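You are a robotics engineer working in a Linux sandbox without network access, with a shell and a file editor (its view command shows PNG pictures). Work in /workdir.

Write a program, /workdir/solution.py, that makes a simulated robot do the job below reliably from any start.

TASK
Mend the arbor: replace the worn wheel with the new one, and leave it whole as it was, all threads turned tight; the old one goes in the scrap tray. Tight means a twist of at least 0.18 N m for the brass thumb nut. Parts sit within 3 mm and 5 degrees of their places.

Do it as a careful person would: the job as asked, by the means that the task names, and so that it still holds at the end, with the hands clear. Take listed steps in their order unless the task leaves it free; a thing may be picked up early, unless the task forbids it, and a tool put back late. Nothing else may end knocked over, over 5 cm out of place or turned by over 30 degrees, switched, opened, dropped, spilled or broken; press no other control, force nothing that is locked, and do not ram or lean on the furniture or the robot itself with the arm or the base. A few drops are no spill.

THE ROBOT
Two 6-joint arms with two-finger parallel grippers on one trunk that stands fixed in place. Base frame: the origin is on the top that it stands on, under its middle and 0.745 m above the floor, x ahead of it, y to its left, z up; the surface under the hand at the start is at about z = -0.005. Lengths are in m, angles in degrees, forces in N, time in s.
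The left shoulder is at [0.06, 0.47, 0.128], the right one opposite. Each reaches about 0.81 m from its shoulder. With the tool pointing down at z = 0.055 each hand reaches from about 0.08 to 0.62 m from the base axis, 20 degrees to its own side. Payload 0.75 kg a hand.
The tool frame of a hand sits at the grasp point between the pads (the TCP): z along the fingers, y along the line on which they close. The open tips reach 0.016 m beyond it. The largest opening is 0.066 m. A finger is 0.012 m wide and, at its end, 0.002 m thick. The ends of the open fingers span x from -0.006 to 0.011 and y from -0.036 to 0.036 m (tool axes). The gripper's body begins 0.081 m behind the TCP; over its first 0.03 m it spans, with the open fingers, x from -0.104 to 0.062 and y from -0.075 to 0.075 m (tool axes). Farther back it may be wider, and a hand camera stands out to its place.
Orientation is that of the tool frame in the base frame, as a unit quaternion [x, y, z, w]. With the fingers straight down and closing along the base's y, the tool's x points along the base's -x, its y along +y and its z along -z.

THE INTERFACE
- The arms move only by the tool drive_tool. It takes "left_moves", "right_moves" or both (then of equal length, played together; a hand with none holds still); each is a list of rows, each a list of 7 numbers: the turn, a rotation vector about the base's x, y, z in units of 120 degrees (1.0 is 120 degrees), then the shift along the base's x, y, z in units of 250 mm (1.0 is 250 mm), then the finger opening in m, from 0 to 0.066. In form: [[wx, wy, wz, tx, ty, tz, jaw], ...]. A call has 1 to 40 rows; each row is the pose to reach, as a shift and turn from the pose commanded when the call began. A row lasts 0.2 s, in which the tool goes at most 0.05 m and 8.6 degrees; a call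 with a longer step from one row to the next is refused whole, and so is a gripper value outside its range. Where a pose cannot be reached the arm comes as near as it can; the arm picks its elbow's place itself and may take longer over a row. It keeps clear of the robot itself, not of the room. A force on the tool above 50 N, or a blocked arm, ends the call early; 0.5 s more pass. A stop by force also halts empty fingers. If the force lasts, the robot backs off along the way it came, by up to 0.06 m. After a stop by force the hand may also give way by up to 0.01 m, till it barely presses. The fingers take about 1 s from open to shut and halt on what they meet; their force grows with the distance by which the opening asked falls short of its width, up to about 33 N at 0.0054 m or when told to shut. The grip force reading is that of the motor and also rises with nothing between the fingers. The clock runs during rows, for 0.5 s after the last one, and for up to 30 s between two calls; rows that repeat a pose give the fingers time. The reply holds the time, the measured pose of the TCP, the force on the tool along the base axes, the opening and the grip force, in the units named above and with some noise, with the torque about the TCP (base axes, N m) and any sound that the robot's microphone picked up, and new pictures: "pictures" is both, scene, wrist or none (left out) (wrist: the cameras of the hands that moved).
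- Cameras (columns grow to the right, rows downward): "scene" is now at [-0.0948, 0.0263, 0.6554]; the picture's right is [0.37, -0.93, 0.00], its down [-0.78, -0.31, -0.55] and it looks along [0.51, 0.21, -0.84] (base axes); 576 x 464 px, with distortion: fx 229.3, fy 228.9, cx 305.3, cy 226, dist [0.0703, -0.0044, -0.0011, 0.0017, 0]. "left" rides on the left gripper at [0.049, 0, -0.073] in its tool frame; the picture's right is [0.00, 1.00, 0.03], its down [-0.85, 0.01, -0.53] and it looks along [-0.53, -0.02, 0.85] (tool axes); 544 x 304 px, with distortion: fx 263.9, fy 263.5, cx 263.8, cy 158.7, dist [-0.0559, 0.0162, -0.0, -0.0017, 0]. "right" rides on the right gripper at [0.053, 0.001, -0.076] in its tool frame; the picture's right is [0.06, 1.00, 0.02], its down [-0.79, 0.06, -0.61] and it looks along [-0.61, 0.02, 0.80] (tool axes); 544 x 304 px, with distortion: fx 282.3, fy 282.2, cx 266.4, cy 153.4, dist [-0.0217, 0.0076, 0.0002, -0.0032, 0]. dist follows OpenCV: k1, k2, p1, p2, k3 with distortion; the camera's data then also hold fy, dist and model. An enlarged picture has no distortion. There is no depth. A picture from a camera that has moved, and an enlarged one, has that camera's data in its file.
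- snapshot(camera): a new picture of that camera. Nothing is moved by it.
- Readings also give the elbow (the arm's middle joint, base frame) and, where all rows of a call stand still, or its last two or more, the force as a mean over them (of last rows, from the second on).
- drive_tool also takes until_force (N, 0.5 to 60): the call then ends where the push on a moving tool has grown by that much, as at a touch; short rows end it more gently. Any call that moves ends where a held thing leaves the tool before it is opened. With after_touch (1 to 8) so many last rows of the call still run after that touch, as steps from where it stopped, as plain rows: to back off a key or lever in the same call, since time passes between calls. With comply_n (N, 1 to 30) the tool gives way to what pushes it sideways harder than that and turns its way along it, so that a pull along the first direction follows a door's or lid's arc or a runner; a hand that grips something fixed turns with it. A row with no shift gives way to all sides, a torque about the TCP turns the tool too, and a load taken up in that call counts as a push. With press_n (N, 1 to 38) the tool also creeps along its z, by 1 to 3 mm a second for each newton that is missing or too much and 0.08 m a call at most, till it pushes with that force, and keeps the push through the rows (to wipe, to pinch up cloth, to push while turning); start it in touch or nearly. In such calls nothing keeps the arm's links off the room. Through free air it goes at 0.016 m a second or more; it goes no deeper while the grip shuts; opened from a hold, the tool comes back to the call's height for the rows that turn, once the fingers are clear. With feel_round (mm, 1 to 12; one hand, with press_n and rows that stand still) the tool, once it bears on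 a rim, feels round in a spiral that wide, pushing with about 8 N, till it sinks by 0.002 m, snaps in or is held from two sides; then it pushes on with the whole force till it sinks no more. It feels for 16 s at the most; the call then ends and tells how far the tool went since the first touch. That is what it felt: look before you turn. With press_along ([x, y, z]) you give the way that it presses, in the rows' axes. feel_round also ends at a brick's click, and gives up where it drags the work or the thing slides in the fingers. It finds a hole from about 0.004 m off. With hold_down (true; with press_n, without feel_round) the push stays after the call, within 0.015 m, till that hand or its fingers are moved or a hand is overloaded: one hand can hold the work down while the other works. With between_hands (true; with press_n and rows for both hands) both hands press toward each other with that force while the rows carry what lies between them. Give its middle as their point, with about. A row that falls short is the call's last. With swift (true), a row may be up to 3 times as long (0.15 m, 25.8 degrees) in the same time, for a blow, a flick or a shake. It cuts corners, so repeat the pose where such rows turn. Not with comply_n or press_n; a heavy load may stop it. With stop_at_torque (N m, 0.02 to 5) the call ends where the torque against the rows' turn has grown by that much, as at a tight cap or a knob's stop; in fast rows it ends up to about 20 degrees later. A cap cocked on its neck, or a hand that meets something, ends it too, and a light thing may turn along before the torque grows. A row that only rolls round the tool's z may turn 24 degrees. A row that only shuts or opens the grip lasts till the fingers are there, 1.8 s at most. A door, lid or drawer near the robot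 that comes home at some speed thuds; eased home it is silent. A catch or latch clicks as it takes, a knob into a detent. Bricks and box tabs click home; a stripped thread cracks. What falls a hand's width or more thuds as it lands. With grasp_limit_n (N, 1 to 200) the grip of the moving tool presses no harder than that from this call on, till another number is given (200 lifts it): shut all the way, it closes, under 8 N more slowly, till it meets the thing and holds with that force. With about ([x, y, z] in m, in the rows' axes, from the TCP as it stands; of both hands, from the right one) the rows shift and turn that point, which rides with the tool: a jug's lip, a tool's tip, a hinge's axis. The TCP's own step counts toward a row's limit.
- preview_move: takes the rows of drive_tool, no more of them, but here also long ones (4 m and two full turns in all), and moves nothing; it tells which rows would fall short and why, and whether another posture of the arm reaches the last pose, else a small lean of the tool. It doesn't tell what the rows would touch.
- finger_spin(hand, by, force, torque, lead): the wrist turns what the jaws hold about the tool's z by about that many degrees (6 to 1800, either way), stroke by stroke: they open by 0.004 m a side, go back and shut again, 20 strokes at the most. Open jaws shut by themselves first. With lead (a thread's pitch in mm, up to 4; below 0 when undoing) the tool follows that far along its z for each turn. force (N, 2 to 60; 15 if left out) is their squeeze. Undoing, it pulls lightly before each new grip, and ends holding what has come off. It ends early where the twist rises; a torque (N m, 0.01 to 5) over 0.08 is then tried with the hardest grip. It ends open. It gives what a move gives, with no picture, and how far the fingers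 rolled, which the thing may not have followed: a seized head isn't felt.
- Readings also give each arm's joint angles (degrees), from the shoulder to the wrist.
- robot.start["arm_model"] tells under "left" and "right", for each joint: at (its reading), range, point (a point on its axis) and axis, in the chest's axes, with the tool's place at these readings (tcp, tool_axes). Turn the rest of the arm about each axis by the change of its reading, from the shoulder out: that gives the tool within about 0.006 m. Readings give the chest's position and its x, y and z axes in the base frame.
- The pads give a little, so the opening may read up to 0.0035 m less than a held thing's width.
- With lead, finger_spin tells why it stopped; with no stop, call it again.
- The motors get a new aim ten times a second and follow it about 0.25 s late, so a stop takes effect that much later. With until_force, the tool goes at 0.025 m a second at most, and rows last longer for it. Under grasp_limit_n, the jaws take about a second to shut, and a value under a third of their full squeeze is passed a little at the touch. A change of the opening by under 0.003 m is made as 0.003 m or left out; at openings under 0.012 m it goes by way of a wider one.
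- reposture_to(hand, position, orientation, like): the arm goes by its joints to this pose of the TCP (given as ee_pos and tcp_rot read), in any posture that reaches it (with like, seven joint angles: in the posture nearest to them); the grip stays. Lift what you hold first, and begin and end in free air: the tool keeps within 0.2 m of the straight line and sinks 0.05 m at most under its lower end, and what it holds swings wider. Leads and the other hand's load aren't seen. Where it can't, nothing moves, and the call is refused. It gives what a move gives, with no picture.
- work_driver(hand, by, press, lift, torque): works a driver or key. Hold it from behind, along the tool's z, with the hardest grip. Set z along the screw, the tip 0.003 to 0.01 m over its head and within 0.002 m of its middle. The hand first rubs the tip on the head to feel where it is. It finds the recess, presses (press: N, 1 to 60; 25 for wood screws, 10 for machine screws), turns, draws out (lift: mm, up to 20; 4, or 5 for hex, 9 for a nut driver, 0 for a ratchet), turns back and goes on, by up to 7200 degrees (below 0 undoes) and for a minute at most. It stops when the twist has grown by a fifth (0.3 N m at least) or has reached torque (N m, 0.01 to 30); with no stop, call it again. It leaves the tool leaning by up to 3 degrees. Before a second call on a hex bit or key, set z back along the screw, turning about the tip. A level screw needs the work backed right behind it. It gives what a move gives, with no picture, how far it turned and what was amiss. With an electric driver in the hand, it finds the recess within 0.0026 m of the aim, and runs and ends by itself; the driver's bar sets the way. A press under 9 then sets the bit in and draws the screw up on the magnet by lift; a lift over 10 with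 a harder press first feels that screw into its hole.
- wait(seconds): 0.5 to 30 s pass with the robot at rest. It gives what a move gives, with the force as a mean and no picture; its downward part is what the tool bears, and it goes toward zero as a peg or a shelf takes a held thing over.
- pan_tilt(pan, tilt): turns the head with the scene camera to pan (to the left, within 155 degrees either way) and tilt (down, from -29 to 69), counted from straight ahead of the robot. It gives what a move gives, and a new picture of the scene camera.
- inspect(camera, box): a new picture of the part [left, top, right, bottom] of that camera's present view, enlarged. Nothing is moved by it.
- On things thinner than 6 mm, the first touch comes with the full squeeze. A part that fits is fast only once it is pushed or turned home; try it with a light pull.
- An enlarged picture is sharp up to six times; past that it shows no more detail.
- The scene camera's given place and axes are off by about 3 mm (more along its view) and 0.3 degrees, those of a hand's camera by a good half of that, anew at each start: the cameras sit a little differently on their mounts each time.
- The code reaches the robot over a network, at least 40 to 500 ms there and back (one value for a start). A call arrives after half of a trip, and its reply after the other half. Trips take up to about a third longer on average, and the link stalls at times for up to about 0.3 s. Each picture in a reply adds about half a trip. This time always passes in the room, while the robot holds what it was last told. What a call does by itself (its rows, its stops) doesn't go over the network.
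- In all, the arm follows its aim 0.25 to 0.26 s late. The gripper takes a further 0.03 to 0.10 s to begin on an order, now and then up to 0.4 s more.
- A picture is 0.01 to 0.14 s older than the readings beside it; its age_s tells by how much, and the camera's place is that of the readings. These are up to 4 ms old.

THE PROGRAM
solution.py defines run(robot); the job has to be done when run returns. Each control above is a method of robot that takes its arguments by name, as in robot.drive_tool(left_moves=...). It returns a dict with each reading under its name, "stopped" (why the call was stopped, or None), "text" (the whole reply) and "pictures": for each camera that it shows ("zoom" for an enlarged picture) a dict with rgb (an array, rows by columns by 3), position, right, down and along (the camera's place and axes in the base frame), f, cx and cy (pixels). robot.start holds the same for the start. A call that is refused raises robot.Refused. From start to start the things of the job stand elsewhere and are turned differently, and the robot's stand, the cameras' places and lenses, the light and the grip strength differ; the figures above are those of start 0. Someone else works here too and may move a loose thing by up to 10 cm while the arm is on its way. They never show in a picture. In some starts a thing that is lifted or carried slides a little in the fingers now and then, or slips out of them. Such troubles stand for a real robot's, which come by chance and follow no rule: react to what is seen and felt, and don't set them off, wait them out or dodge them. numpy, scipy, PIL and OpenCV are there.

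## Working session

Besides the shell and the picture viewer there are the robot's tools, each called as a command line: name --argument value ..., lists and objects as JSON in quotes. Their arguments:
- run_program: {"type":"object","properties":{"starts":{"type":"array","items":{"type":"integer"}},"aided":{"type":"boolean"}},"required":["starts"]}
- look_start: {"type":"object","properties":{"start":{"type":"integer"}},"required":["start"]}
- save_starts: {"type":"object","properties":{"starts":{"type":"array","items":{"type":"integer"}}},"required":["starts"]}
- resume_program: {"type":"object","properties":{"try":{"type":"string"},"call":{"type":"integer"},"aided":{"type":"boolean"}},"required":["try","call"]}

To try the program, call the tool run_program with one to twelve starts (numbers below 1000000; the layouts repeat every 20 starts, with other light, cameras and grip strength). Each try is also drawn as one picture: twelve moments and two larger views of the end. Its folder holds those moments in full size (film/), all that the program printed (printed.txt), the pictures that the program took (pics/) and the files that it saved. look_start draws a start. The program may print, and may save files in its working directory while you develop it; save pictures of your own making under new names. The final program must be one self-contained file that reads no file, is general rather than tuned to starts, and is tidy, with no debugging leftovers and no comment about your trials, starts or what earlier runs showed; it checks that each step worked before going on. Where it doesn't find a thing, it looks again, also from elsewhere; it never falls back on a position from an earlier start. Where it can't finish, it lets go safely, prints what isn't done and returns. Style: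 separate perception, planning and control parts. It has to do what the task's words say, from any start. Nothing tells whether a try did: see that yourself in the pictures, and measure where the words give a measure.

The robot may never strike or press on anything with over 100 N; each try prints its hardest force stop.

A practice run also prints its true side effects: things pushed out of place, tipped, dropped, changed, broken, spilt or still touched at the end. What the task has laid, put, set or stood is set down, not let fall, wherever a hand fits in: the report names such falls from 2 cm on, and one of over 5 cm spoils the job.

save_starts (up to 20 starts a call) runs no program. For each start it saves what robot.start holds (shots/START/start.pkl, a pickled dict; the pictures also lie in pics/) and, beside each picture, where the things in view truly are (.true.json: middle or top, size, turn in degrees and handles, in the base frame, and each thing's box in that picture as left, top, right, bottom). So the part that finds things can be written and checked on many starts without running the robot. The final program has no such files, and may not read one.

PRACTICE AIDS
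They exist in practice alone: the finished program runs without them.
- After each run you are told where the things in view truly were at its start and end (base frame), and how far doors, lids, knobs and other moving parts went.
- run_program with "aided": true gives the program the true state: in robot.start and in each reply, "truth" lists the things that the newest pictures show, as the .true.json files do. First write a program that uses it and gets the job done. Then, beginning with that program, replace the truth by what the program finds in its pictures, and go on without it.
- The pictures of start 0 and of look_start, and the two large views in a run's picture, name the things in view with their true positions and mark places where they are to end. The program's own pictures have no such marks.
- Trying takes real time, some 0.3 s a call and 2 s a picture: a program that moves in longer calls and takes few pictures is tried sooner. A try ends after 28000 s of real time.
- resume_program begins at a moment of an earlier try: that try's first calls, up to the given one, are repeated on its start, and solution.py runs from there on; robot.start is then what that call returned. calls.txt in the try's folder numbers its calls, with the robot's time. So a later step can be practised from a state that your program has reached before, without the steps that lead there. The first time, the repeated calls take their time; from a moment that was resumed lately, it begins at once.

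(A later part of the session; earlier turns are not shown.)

View /workdir/runs/018_start1/film.png

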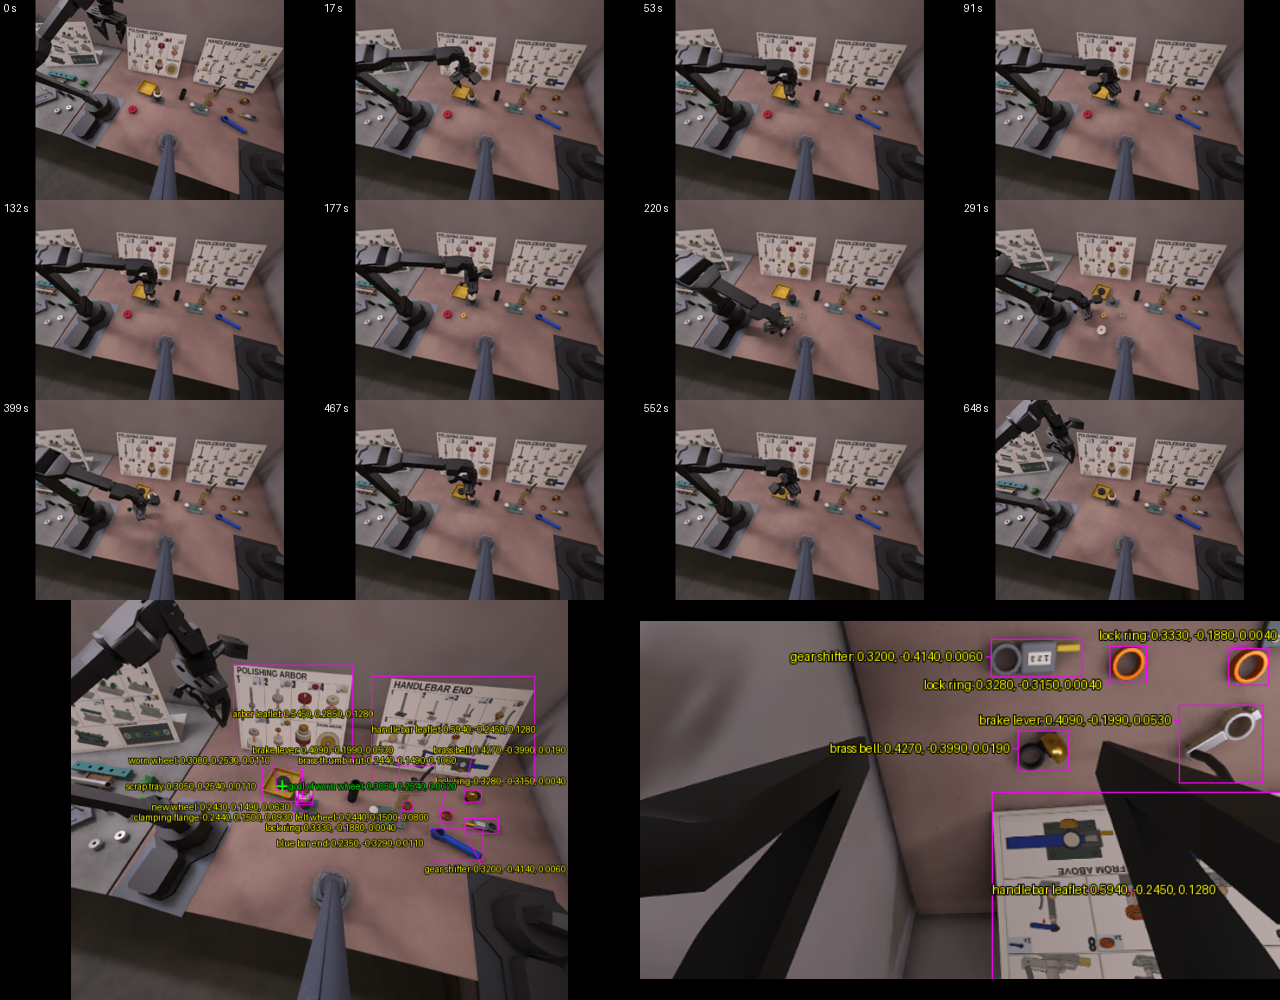

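```bash
cd /workdir && ls && cat build.sh && wc -l src/* && cat src/10_head.py src/20_vision.py
```

```text
__pycache__
backup
build.sh
dev
mont.py
pics
runs
shots
solution.py
src
start0
#!/bin/sh
cd /workdir
if [ $# -gt 0 ]; then cat src/*.py dev/log.py "$@" > solution.py; else cat src/*.py > solution.py; fi
python3 -m py_compile solution.py
   77 src/10_head.py
  227 src/20_vision.py
   39 src/30_parts.py
  193 src/35_survey.py
  122 src/40_plan.py
  197 src/50_arm.py
  253 src/60_job.py
 1108 total
"""Replace the worn wheel of the polishing arbor.

The head camera finds the things. The left arm then calibrates itself on the arbor with its hand
camera, takes the stack apart, scraps the worn wheel and builds the stack up again.

Lengths are in m and angles in degrees. The parts' measures are nominal: all of them are
multiplied by one scale, which the calibration finds.
"""
from contextlib import suppress
from dataclasses import dataclass
from functools import partial

import cv2
import numpy as np
from scipy.optimize import least_squares
from scipy.spatial.transform import Rotation as Rot

MM = 0.001
UP = np.array([0.0, 0.0, 1.0])


class Trouble(Exception):
    """A step has not worked."""


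class Stopped(Trouble):
    """The robot has ended a move early."""


def unit(v):
    return v / np.linalg.norm(v, axis=-1, keepdims=True)


def apart(a, b):
    """Distance of two points as seen from above."""
    return float(np.hypot(a[0] - b[0], a[1] - b[1]))


def lean(axis):
    """Angle between a direction and the vertical."""
    return float(np.degrees(np.arccos(np.clip(axis[2], -1, 1))))


def frame_of(axis):
    """Rows x, y, z of a frame whose z is the axis."""
    x = unit(np.cross([0.0, 1.0, 0.0], axis))
    return np.array([x, np.cross(axis, x), axis])


def turned(yaw):
    return Rot.from_euler("z", yaw, degrees=True)


def bearing(direction):
    return float(np.degrees(np.arctan2(direction[1], direction[0])))


def pointing_down(yaw):
    """The tool's orientation with its fingers straight down and its camera facing along yaw."""
    return turned(yaw) * Rot.from_quat([0, 1, 0, 0])


@dataclass
class Pose:
    place: np.ndarray
    turn: Rot

    def to_world(self, point):
        return self.place + self.turn.apply(point)

    def to_local(self, point):
        return self.turn.inv().apply(point - self.place)

    def raised(self, by):
        return Pose(self.place + by * UP, self.turn)


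# ------------------------------------------------------------------------------------------------
# Perception: pictures and outlines
# ------------------------------------------------------------------------------------------------

class View:
    """A picture with its camera; origin and axes replace the camera's given place."""

    def __init__(self, picture, origin=None, axes=None):
        self.rgb = np.asarray(picture["rgb"], np.uint8)
        if origin is None:
            origin = np.array(picture["position"], float)
            axes = Rot.from_matrix([picture[k] for k in ("right", "down", "along")]).as_matrix()
        self.origin, self.axes = origin, axes
        self.f = picture["f"]
        self.lens = np.array([[self.f, 0, picture["cx"] - 0.5],
                              [0, picture.get("fy", self.f), picture["cy"] - 0.5], [0, 0, 1]])
        self.dist = np.array(picture.get("dist", np.zeros(5)), float)
        self.size = np.array(self.rgb.shape[1::-1])
        self.tone = cv2.GaussianBlur(16 * np.sqrt(self.rgb.astype(np.float32) + 8), (0, 0), 0.9)
        self.clear = np.ones(self.rgb.shape[:2], np.uint8)

    def project(self, points):
        local = (np.asarray(points) - self.origin) @ self.axes.T
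        depth = np.maximum(local[..., 2], 1e-4)
        x, y = local[..., 0] / depth, local[..., 1] / depth
        k1, k2, p1, p2, k3 = self.dist
        r2 = np.minimum(x * x + y * y, 3)
        radial = 1 + r2 * (k1 + r2 * (k2 + r2 * k3))
        u = x * radial + 2 * p1 * x * y + p2 * (r2 + 2 * x * x)
        v = y * radial + p1 * (r2 + 2 * y * y) + 2 * p2 * x * y
        return np.stack([u, v], -1) * np.diag(self.lens)[:2] + self.lens[:2, 2]

    def ray(self, pixel):
        x, y = cv2.undistortPoints(np.array([[pixel]], float), self.lens, self.dist).ravel()
        return unit(np.array([x, y, 1]) @ self.axes)

    def at_height(self, point, z):
        """Where the line of sight through a point is at that height."""
        sight = point - self.origin
        return self.origin + sight * (z - self.origin[2]) / sight[2]

    def hide(self, corners):
        """Note that a convex thing with these corners is in front of all else."""
        hull = cv2.convexHull(np.clip(self.project(corners), -9999, 9999).astype(np.int32))
        cv2.fillConvexPoly(self.clear, hull, 0)
        cv2.polylines(self.clear, [hull], True, 0, 7)

    def shows(self, pixels, margin=3):
        u, v = np.moveaxis(np.clip(pixels, 0, self.size - 1).astype(int), -1, 0)
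        inside = np.all((pixels >= margin) & (pixels < self.size - 1 - margin), axis=-1)
        return inside & (self.clear[v, u] > 0)

    def box_round(self, point, height):
        """The part of the picture that shows so much round a point."""
        share = min(1.0, height * self.f / ((point - self.origin) @ self.axes[2]) / self.size[1])
        size = self.size * abs(share)
        corner = np.clip(self.project(point) - size / 2, 0, self.size - size)
        return [int(v) for v in (*corner, *(corner + size))]


def sample(image, pixels):
    pixels = pixels.astype(np.float32)
    return cv2.remap(image, pixels[..., 0], pixels[..., 1], cv2.INTER_LINEAR,
                     borderMode=cv2.BORDER_REPLICATE)


class Turned:
    """A round body: its edges (radius, height) and the drums (radius, foot, top) that hide them."""

    def __init__(self, rings, drums, scale=MM):
        self.rings = np.array(rings, float).reshape(-1, 2) * scale
        self.drums = np.array(drums, float).reshape(-1, 3) * scale

    def scaled(self, scale):
        return Turned(self.rings, self.drums, scale)

    def raised(self, by):
        return Turned(self.rings + [0, by], self.drums + [0, by, by], 1)

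    def __add__(self, other):
        return Turned([*self.rings, *other.rings], [*self.drums, *other.drums], 1)

    def edges(self, eye):
        """Points and tangents of the edges that can be seen from the eye."""
        points = []
        for radius, height in self.rings:
            a = np.linspace(0, 2 * np.pi, int(max(48, 5000 * radius)), endpoint=False)
            points.append(np.c_[radius * np.cos(a), radius * np.sin(a), np.full(len(a), height)])
        points = np.vstack(points)
        sight = eye - points
        nearest = -(points[:, :2] * sight[:, :2]).sum(1) / (sight[:, :2] ** 2).sum(1)
        seen = np.ones(len(points), bool)
        for radius, foot, top in self.drums:
            enters = np.maximum(foot - points[:, 2], MM) / sight[:, 2]
            leaves = (top - points[:, 2]) / sight[:, 2]
            passing = points + np.clip(nearest, enters, leaves)[:, None] * sight
            seen &= (leaves <= enters) | (np.hypot(*passing[:, :2].T) >= radius)
        return points[seen], unit(np.cross(UP, points[seen]))


class Fingers:
    """The outline of the two fingertips in the tool's frame."""

    CORNERS = MM * np.array([[-9.6, 2.6, -4], [-2.3, 0.5, 16], [7.7, 0.5, 16], [7.7, 2, 16],
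                             [10.8, 8.8, 1]])
    ROOT = MM * np.array([[-24, 7, -44], [-24, 29, -44], [20, 7, -44], [20, 29, -44]])

    def __init__(self, opening):
        self.opening = opening

    def both(self, corners):
        return [(corners + [0, self.opening / 2, 0]) * [1, side, 1] for side in (1, -1)]

    def hulls(self):
        return self.both(np.vstack([self.CORNERS, self.ROOT]))

    def edges(self, eye):
        points, tangents = [], []
        for corners in self.both(self.CORNERS):
            for a, b in zip(corners, corners[1:]):
                line = np.linspace(a, b, min(32, int(np.linalg.norm(b - a) / (0.3 * MM))))[1:-1]
                points.append(line)
                tangents.append(np.tile(unit(b - a), (len(line), 1)))
        return np.vstack(points), np.vstack(tangents)


@dataclass
class Fit:
    """Where a body was found, and the share of its outline that lies on edges of the picture."""
    centre: np.ndarray
    axis: np.ndarray
    support: float


def outline(view, body, centre, axis):
    """The body's edge points (from its centre), their pixels and their normals in the picture."""
    frame = frame_of(axis)
    points, tangents = (v @ frame for v in body.edges(frame @ (view.origin - centre)))
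    pixels = view.project(centre + points)
    along = unit(view.project(centre + points + 1e-4 * tangents) - pixels + 1e-9)
    seen = view.shows(pixels)
    return points[seen], pixels[seen], (along[:, ::-1] * [-1, 1])[seen]


def nearest_edges(view, pixels, normals, reach):
    """How far along each normal the picture has an edge, and a weight for it (0: none)."""
    steps = np.arange(-reach - 1, reach + 1.01, 0.5)
    profile = sample(view.tone, pixels[:, None] + steps[:, None] * normals[:, None])
    slope = np.linalg.norm(profile[:, 2:] - profile[:, :-2], axis=2)
    before, here, after, steps = slope[:, :-2], slope[:, 1:-1], slope[:, 2:], steps[2:-2]
    merit = (here > before) * (here >= after) * here / (here + 8)
    merit = merit * np.exp(-0.8 * (steps / reach) ** 2)
    best = np.arange(len(pixels)), merit.argmax(1)
    a, b, c = before[best], here[best], after[best]
    found = (merit[best] > 0) & (b > 2)
    offsets = steps[best[1]] + 0.25 * (a - c) / np.minimum(a - 2 * b + c, -1e-6)
    return np.where(found, offsets, 0), np.where(found, b / (b + 6), 0)


def search(view, body, centre, axis, reach, depth, count=3):
    """The places where the outline matches best, within reach across the view and depth along it."""
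    gx, gy = (cv2.Sobel(view.tone, cv2.CV_32F, *d) / 8 for d in ((1, 0), (0, 1)))
    xx, xy, yy = (gx * gx).sum(2), (gx * gy).sum(2), (gy * gy).sum(2)
    distance = np.linalg.norm(centre - view.origin)
    w = int(reach * view.f / distance)
    cos2, sin2 = (np.pad(cv2.GaussianBlur(g / (xx + yy + 16), (0, 0), 1.2) * view.clear, w)
                  for g in (xx - yy, 2 * xy))
    peaks, steps = [], int(depth / distance / 0.02)
    for stretch in 1 + 0.02 * np.arange(-steps, steps + 1):
        arm = (centre - view.origin) * stretch
        _, pixels, normals = outline(view, body, view.origin + arm, axis)
        match = np.zeros((2 * w + 1, 2 * w + 1), np.float32)
        for (u, v), (a, b) in zip(np.round(pixels).astype(int), normals.astype(np.float32)):
            window = np.s_[v:v + 2 * w + 1, u:u + 2 * w + 1]
            match += (a * a - b * b) * cos2[window] + 2 * a * b * sin2[window]
        for _ in range(2):
            _, score, _, shift = cv2.minMaxLoc(match / max(len(pixels), 1))
            cv2.circle(match, shift, 4, 0, -1)
            ray = view.ray(view.project(centre) + shift - w)
            peaks.append((score, view.origin + ray * (arm @ view.axes[2]) / (ray @ view.axes[2])))
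    return [place for _, place in sorted(peaks, key=lambda peak: -peak[0])[:count]]


def refine(view, body, centre, axis, tilt, reaches):
    """Pull the outline onto the picture's edges; tilt is how far the axis may be off."""
    expected, give = axis, np.radians(tilt)
    for reach in reaches:
        points, pixels, normals = outline(view, body, centre, axis)
        if len(points) < 20:
            return Fit(centre, axis, 0.0)
        offsets, strength = nearest_edges(view, pixels, normals, reach)
        across = frame_of(axis)[:2]
        motions = [*np.eye(3), *(np.cross(a, points) for a in across)]
        slopes = np.array([((view.project(centre + points + 1e-5 * m) - pixels) * normals).sum(1)
                           for m in motions]).T / 1e-5
        stiffness = np.array([1e4, 1e4, 1e4, 25 / give ** 2, 25 / give ** 2])
        rest = np.r_[0, 0, 0, across @ np.cross(axis, expected)]
        weights = strength
        for power in (1, 1, 2, 2, 2, 2):
            step = np.linalg.solve(slopes.T @ (slopes * weights[:, None]) + np.diag(stiffness),
                                   slopes.T @ (weights * offsets) + stiffness * rest)
            misses = slopes @ step - offsets
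            weights = strength / (1 + (misses / (0.3 * reach)) ** 2) ** power
        centre, axis = centre + step[:3], Rot.from_rotvec(step[3:] @ across).apply(axis)
    return Fit(centre, axis, support(view, body, centre, axis))


def support(view, body, centre, axis):
    """The share of the outline that has an edge of the same direction under it."""
    _, pixels, normals = outline(view, body, centre, axis)
    if len(pixels) < 20:
        return 0.0
    offsets, strength = nearest_edges(view, pixels, normals, 2)
    at = (pixels + offsets[:, None] * normals)[:, None]
    across, along = (np.linalg.norm(sample(view.tone, at + d[:, None])
                                    - sample(view.tone, at - d[:, None]), axis=2)[:, 0]
                     for d in (normals, normals[:, ::-1] * [-1, 1]))
    return float(np.mean((strength > 0) & (abs(offsets) < 1.5) & (across > 2.5 * along)))


def locate(view, body, centre, axis=UP, reach=0.01, depth=0.005, tilt=1.0):
    """The best fit of a body near where it is expected."""
    return max((refine(view, body, place, axis, tilt, reaches)
                for place in search(view, body, centre, axis, reach, depth)
                for reaches in ((3, 2, 2), (6, 4, 3, 2, 2))), key=lambda fit: fit.support)
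```

```bash
cd /workdir && cat src/30_parts.py src/35_survey.py src/40_plan.py
```

```text
# ------------------------------------------------------------------------------------------------
# Perception: the parts of the arbor
# ------------------------------------------------------------------------------------------------

LIGHT, RED, YELLOW = range(3)


@dataclass(frozen=True)
class Part:
    """A part of the stack. Its place is the middle of its top face."""
    name: str
    radius: float
    height: float
    seat: float         # its place on the arbor, over that of the felt wheel
    grip: tuple         # its place in the tool's frame when it is held well
    tint: tuple         # the tint that marks it, and from where to where that is convincing
    body: Turned


WHEEL = dict(radius=28 * MM, height=18 * MM, grip=(2 * MM, 0, 2.5 * MM),
             body=Turned([(27.8, -0.4), (28, -17), (5.6, -0.5)], [(28, -18, 0)]))
NEW = Part("new wheel", seat=-18 * MM, tint=(RED, 0.3, 1.2), **WHEEL)
WORN = Part("worn wheel", seat=-18 * MM, tint=(LIGHT, -0.2, -1.2), **WHEEL)
FELT = Part("felt wheel", seat=0, tint=(LIGHT, -0.4, 0.5), **WHEEL)
FLANGE = Part("flange", radius=18 * MM, height=9 * MM, seat=9 * MM, grip=(2 * MM, 0, 9 * MM),
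              tint=(YELLOW, 0.5, 0),
              body=Turned([(17.8, -0.3), (18, -8.8), (5.6, -0.5)], [(18, -9, 0)]))
NUT = Part("thumb nut", radius=16 * MM, height=16 * MM, seat=25 * MM, grip=(1 * MM, 0, 4 * MM),
           tint=(YELLOW, 0, 0.8),
           body=Turned([(15.5, 0), (16.05, -10.5), (6, 0)], [(16.1, -11, 0), (9.3, -16, -11)]))

# Heights over the top of the felt wheel, which is the arbor's place.
BENCH, SHAFT_END, NUT_OFF = -93 * MM, 27.5 * MM, 36 * MM
STACK = Turned([(27.8, -0.4), (28, -16.5), (27.95, -33.9)],
               [(28, -36, 0), (18, 0, 9), (16.3, 13, 29)])
SHAFT = Turned([], [(5, -70, 0)])
SHAFT_FACE = Turned([(4.15, 0)], [])


# ------------------------------------------------------------------------------------------------
# Perception: the bench as the head camera shows it
# ------------------------------------------------------------------------------------------------

CELL = 3 * MM
GRID = np.dstack(np.meshgrid(np.arange(-0.09, 0.66, CELL), np.arange(-0.57, 0.57, CELL),
                             indexing="ij"))


def tints(rgb):
    """How light, how red and how yellow colours are."""
    r, g, b = np.moveaxis(np.log(rgb.astype(np.float32) + 8), -1, 0)
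    return np.stack([(r + g + b) / 3, r - g, g - b], -1)


def ramp(value, none, full):
    return np.clip((value - none) / (full - none), 0, 1)


def disc(radius):
    size = 2 * round(radius / CELL) + 1
    return cv2.getStructuringElement(cv2.MORPH_ELLIPSE, (size, size))


def square(side, yaw):
    steps = np.arange(-0.111, 0.112, CELL)
    points = np.dstack(np.meshgrid(steps, steps, indexing="ij"))
    return abs(points @ turned(yaw).as_matrix()[:2, :2]).max(axis=2) < side / 2


def share(cells, shape):
    """The mean of the cells under a shape that is laid on each of them."""
    return cv2.filter2D(cells.astype(np.float32), -1, np.float32(shape / shape.sum()))


def cell_of(points):
    index = np.round((np.asarray(points)[..., :2] - GRID[0, 0]) / CELL).astype(int)
    return tuple(np.moveaxis(np.clip(index, 0, np.array(GRID.shape[:2]) - 1), -1, 0))


def distances(point):
    return np.linalg.norm(GRID - point[:2], axis=2)


def room(free):
    """Each cell's distance from the nearest one that is not free."""
    return cv2.distanceTransform(free.astype(np.uint8), cv2.DIST_L2, 5) * CELL


@dataclass
class Tray:
    """The scrap tray; its place is on the bench under its middle."""
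    place: np.ndarray
    yaw: float
    SIDE, HEIGHT, FLOOR = 0.11, 0.026, 3.5 * MM


class Overview:
    """A picture of the whole bench, read cell by cell; level is the height of the bench top."""

    def __init__(self, view, level):
        self.view = view
        self.cells = np.dstack([GRID, np.full(GRID.shape[:2], level)])
        self.tints = tints(cv2.GaussianBlur(view.rgb, (0, 0), 0.6))
        middle = distances([0.15, 0]) < 0.22
        self.tints -= np.median(self.tint(0)[middle], axis=0)
        self.bare = self._bare()

    def tint(self, height, radius=0.0, spread=160):
        """The tint of an arc round each cell, facing the camera, less that of the bench."""
        toward = self.view.origin - self.cells
        facing = np.arctan2(toward[..., 1], toward[..., 0])
        samples = []
        for turn in np.radians(np.linspace(-spread, spread, 9 if radius else 1)):
            out = np.dstack([np.cos(facing + turn), np.sin(facing + turn), 0 * facing])
            pixels = self.view.project(self.cells + radius * out + height * UP)
            samples.append(sample(self.tints, pixels))
        return np.mean(samples, axis=0)

    def _bare(self):
        """The cells that show the bench itself: its colour, with soft shadows at most."""
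        flat = self.tint(0)
        smooth = cv2.GaussianBlur(flat, (0, 0), 1.2)
        rough = np.linalg.norm(smooth - cv2.GaussianBlur(flat, (0, 0), 2.4), axis=2)
        bare = ((rough < 0.03) & (abs(smooth[..., RED]) < 0.1) & (abs(smooth[..., YELLOW]) < 0.15)
                & (smooth[..., LIGHT] > -0.8) & self.view.shows(self.view.project(self.cells)))
        bare = cv2.medianBlur(bare.astype(np.uint8), 3)
        bare = cv2.morphologyEx(bare, cv2.MORPH_OPEN, disc(6 * MM))
        patches = cv2.connectedComponents(bare, connectivity=4)[1]
        return np.isin(patches, np.unique(patches[room(bare) > 0.05]))

    def best(self, score, count):
        """The cells where a score peaks, the best first."""
        places, score = [], score.copy()
        while len(places) < count and score.max() > 0.05:
            places.append(self.cells[np.unravel_index(score.argmax(), score.shape)])
            score[distances(places[-1]) < 0.04] = 0
        return places

    def covered_by(self, place, radius, height):
        """The cells that an upright round thing stands on or hides."""
        eye, covered = self.view.origin, np.zeros(GRID.shape[:2], bool)
        above = eye[2] - self.cells[0, 0, 2]
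        for stretch in above / (above - np.linspace(0, height, 6)):
            covered |= distances(eye + stretch * (place - eye)) < radius * stretch
        return covered

    def in_the_open(self, radius):
        """Whether there is bare bench round each cell, as there is not round a printed picture."""
        return ramp(share(self.bare, disc(radius + 0.04)), 0, 0.2)

    def arbor_score(self):
        """A brass nut on a light wheel on a dark one, over a bluish plate."""
        nut, felt = self.tint(0.119, 0.010), self.tint(0.092, 0.024, 90)
        worn, plate = self.tint(0.066, 0.028, 45), self.tint(0.005, 0.027, 70)
        return ((0.2 + ramp(nut[..., YELLOW] - felt[..., YELLOW], 0, 0.6))
                * ramp(felt[..., LIGHT] - worn[..., LIGHT], 0.3, 2.0)
                * ramp(felt[..., LIGHT], -0.5, 0.1) * ramp(plate[..., RED], 0.05, -0.2)
                * self.in_the_open(0.05))

    def part_score(self, part):
        colour = ramp(self.tint(part.height, 0.7 * part.radius)[..., part.tint[0]], *part.tint[1:])
        return colour * share(~self.bare, disc(part.radius)) * self.in_the_open(part.radius)

    def tray(self):
        """The yellow square on the bench, or None."""
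        yellow = ramp(self.tint(0.7 * Tray.HEIGHT)[..., YELLOW], 0.12, 0.28) * ~self.bare
        evidence = cv2.GaussianBlur(yellow - 0.3 * self.bare, (0, 0), 2)
        best, found, weight = 0.45, None, self.in_the_open(0.08)
        for yaw in range(0, 90, 5):
            score = share(evidence, square(Tray.SIDE + 0.01, yaw)) * weight
            if score.max() > best:
                best, found = score.max(), Tray(self.best(score, 1)[0], yaw)
        return found


class Head:
    """Finds things with the head camera; each guess by colour is checked in an enlarged view."""

    DIRECTIONS = (15, 58), (40, 52), (-20, 58)

    def __init__(self, robot):
        self.robot, self.direction, self.wide = robot, None, None
        self.shift, self.level = np.zeros(3), -0.005

    def _placed(self, picture):
        view = View(picture)
        view.origin = view.origin + self.shift
        return view

    def overview(self, direction=DIRECTIONS[0]):
        if direction == self.direction:
            reply = self.robot.snapshot(camera="scene")
        else:
            reply = self.robot.pan_tilt(pan=direction[0], tilt=direction[1])
        self.direction, self.wide = direction, self._placed(reply["pictures"]["scene"])
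        return Overview(self.wide, self.level)

    def look(self, point, height):
        reply = self.robot.inspect(camera="scene", box=self.wide.box_round(point, height))
        return self._placed(reply["pictures"]["zoom"])

    def find_arbor(self):
        """The arbor's place and the scale of its parts."""
        for overview in map(self.overview, self.DIRECTIONS):
            for foot in overview.best(overview.arbor_score(), 3):
                view = self.look(foot - BENCH * UP, 0.15)
                fit = locate(view, STACK, foot - BENCH * UP, reach=0.018, depth=0.08, tilt=0.1)
                if fit.support > 0.65:
                    sight = fit.centre - view.origin
                    scale = (self.level - view.origin[2]) / (sight[2] + BENCH)
                    return view.origin + scale * sight, scale
        raise Trouble("the arbor is not to be seen")

    def find_tray(self):
        for overview in map(self.overview, self.DIRECTIONS):
            tray = overview.tray()
            if tray:
                return tray
        raise Trouble("the scrap tray is not to be seen")

    def find_part(self, part, scale, likely=1.0):
        """The place of a part that lies on the bench; likely weighs the cells."""
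        for overview in map(self.overview, self.DIRECTIONS):
            for foot in overview.best(overview.part_score(part) * likely, 4):
                top = foot + part.height * scale * UP
                view = self.look(top, 0.15)
                fit = locate(view, part.body.scaled(scale), top, reach=0.025, depth=0, tilt=0.1)
                if fit.support > 0.65:
                    return view.at_height(fit.centre, top[2])
        raise Trouble(f"the {part.name} is not to be seen")


# ------------------------------------------------------------------------------------------------
# Planning
# ------------------------------------------------------------------------------------------------

JOINTS = [0, 1, 3, 4, 5, 6]         # those of the seven readings that can move


class Chain:
    """The arm's kinematics; offsets and shift take its readings to where it truly is."""

    def __init__(self, start, side):
        model, chest = start["arm_model"][side], np.array(start["chest position"])
        self.home = np.array(model["at"])[JOINTS]
        self.limits = np.array(model["range"])[JOINTS].T
        self.points = np.array(model["point"])[JOINTS] + chest
        self.axes = unit(np.array(model["axis"])[JOINTS])
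        self.tool = Pose(model["tcp"] + chest, Rot.from_matrix(np.transpose(model["tool_axes"])))
        self.shoulder = self.points[1]
        self.offsets, self.shift = np.zeros(6), np.zeros(3)

    def _walk(self, joints):
        angles = np.radians(joints + self.offsets - self.home)
        turn, shift, axes, points = np.eye(3), self.shift, [], []
        for own, axis, point in zip(Rot.from_rotvec(self.axes * angles[:, None]).as_matrix(),
                                    self.axes, self.points):
            axes.append(turn @ axis)
            points.append(turn @ point + shift)
            shift, turn = shift + turn @ (point - own @ point), turn @ own
        pose = Pose(turn @ self.tool.place + shift, Rot.from_matrix(turn) * self.tool.turn)
        return pose, np.array(axes), np.array(points)

    def pose(self, joints):
        return self._walk(joints)[0]

    def solve(self, goal, joints):
        """The joint readings near the given ones that reach the goal, or None."""
        for _ in range(40):
            pose, axes, points = self._walk(joints)
            error = np.r_[goal.place - pose.place, (goal.turn * pose.turn.inv()).as_rotvec()]
            if abs(error).max() < 2e-5:
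                inside = (joints > self.limits[0] + 1) & (joints < self.limits[1] - 1)
                return joints if inside.all() else None
            slopes = np.radians(np.c_[np.cross(axes, pose.place - points), axes].T)
            step = np.linalg.solve(slopes.T @ slopes + 1e-9 * np.eye(6), slopes.T @ error)
            joints = joints + step * min(1, 20 / abs(step).max())
        return None


def line(begin, end, step):
    """Poses along a straight way, at most step and six degrees apart."""
    shift, turn = end.place - begin.place, (end.turn * begin.turn.inv()).as_rotvec()
    count = int(max(np.linalg.norm(shift) / step, np.degrees(np.linalg.norm(turn)) / 6)) + 1
    return [Pose(begin.place + t * shift, Rot.from_rotvec(t * turn) * begin.turn)
            for t in np.arange(1, count + 1) / count]


def swing(shoulder, begin, end):
    """Poses along a way that bends round the shoulder and keeps the wrist within its range."""
    def polar(pose):
        out = pose.place - shoulder
        roll = turned(-bearing(out)) * pose.turn * pointing_down(0).inv()
        return np.r_[np.hypot(*out[:2]), 0, out[2], bearing(out), roll.as_rotvec(degrees=True)]

    a, b = polar(begin), polar(end)
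    length = np.hypot(np.linalg.norm((b - a)[:3]), np.radians(b[3] - a[3]) * max(a[0], b[0]))
    count = int(max(length / 0.03, np.linalg.norm((b - a)[4:] + (b[3] - a[3]) * UP) / 6)) + 1
    return [Pose(shoulder + turned(p[3]).apply(p[:3]),
                 turned(p[3]) * Rot.from_rotvec(p[4:], degrees=True) * pointing_down(0))
            for p in np.linspace(a, b, count + 1)[1:]]


def hand_at(place, yaw, point, axis=-UP):
    """The tool's pose that brings a point of its frame to a place, and an axis of it upright."""
    turn = pointing_down(yaw)
    turn = Rot.align_vectors([UP], [turn.apply(axis)])[0] * turn
    return Pose(place - turn.apply(point), turn)


class Planner:
    """Chooses free places on the bench, and the hand's yaw that keeps it off tall things."""

    # The gripper's body as discs (x, y, radius) in the tool's frame.
    HAND = np.array([[0, 0.045, 0.038], [0, -0.045, 0.038], [0.05, 0, 0.025], [-0.04, 0, 0.032],
                     [-0.078, 0, 0.028]])

    def __init__(self, arm, overview, arbor, low_things):
        self.arm, self.arbor = arm, arbor
        unknown = ~overview.bare & ~overview.covered_by(arbor, 0.06, 0.11)
        for place, radius in low_things:
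            unknown &= ~overview.covered_by(place, radius + 0.015, 0.025)
        _, blobs, sizes, _ = cv2.connectedComponentsWithStats(unknown.astype(np.uint8))
        large = np.hypot(sizes[:, cv2.CC_STAT_WIDTH], sizes[:, cv2.CC_STAT_HEIGHT]) * CELL > 0.09
        tall = unknown & large[blobs] | (distances(arbor) < 0.015)
        self.headroom = room(~tall) - room(tall)

    def clearance(self, pose):
        centres = pose.to_world(self.HAND * [1, 1, 0])
        return float((self.headroom[cell_of(centres)] - self.HAND[:, 2]).min())

    def yaw_at(self, place, choices=range(0, 360, 10)):
        """The yaw for working on the bench there."""
        outward = bearing(place - self.arm.chain.shoulder)

        def merit(yaw):
            roll = abs((yaw - outward + 180) % 360 - 180)
            clearance = min(0.04, self.clearance(Pose(place, pointing_down(yaw))))
            return clearance - 0.06 * MM * roll - (roll > 155)

        return max(choices, key=merit)

    def parking(self, radius, overview, taken):
        """A free place on the bench, within easy reach and near the arbor."""
        reach = distances(self.arm.chain.shoulder)
        spare = np.min([room(overview.bare) - radius - 0.03, self.headroom - 0.1, reach - 0.22,
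                        0.51 - reach, *(distances(place) - radius - 0.065 for place in taken)], 0)
        merit = np.minimum(spare, 0) - 0.05 * distances(self.arbor)
        cell = np.unravel_index(merit.argmax(), merit.shape)
        if spare[cell] < -0.025:
            raise Trouble("there is no free place on the bench")
        return overview.cells[cell]
```

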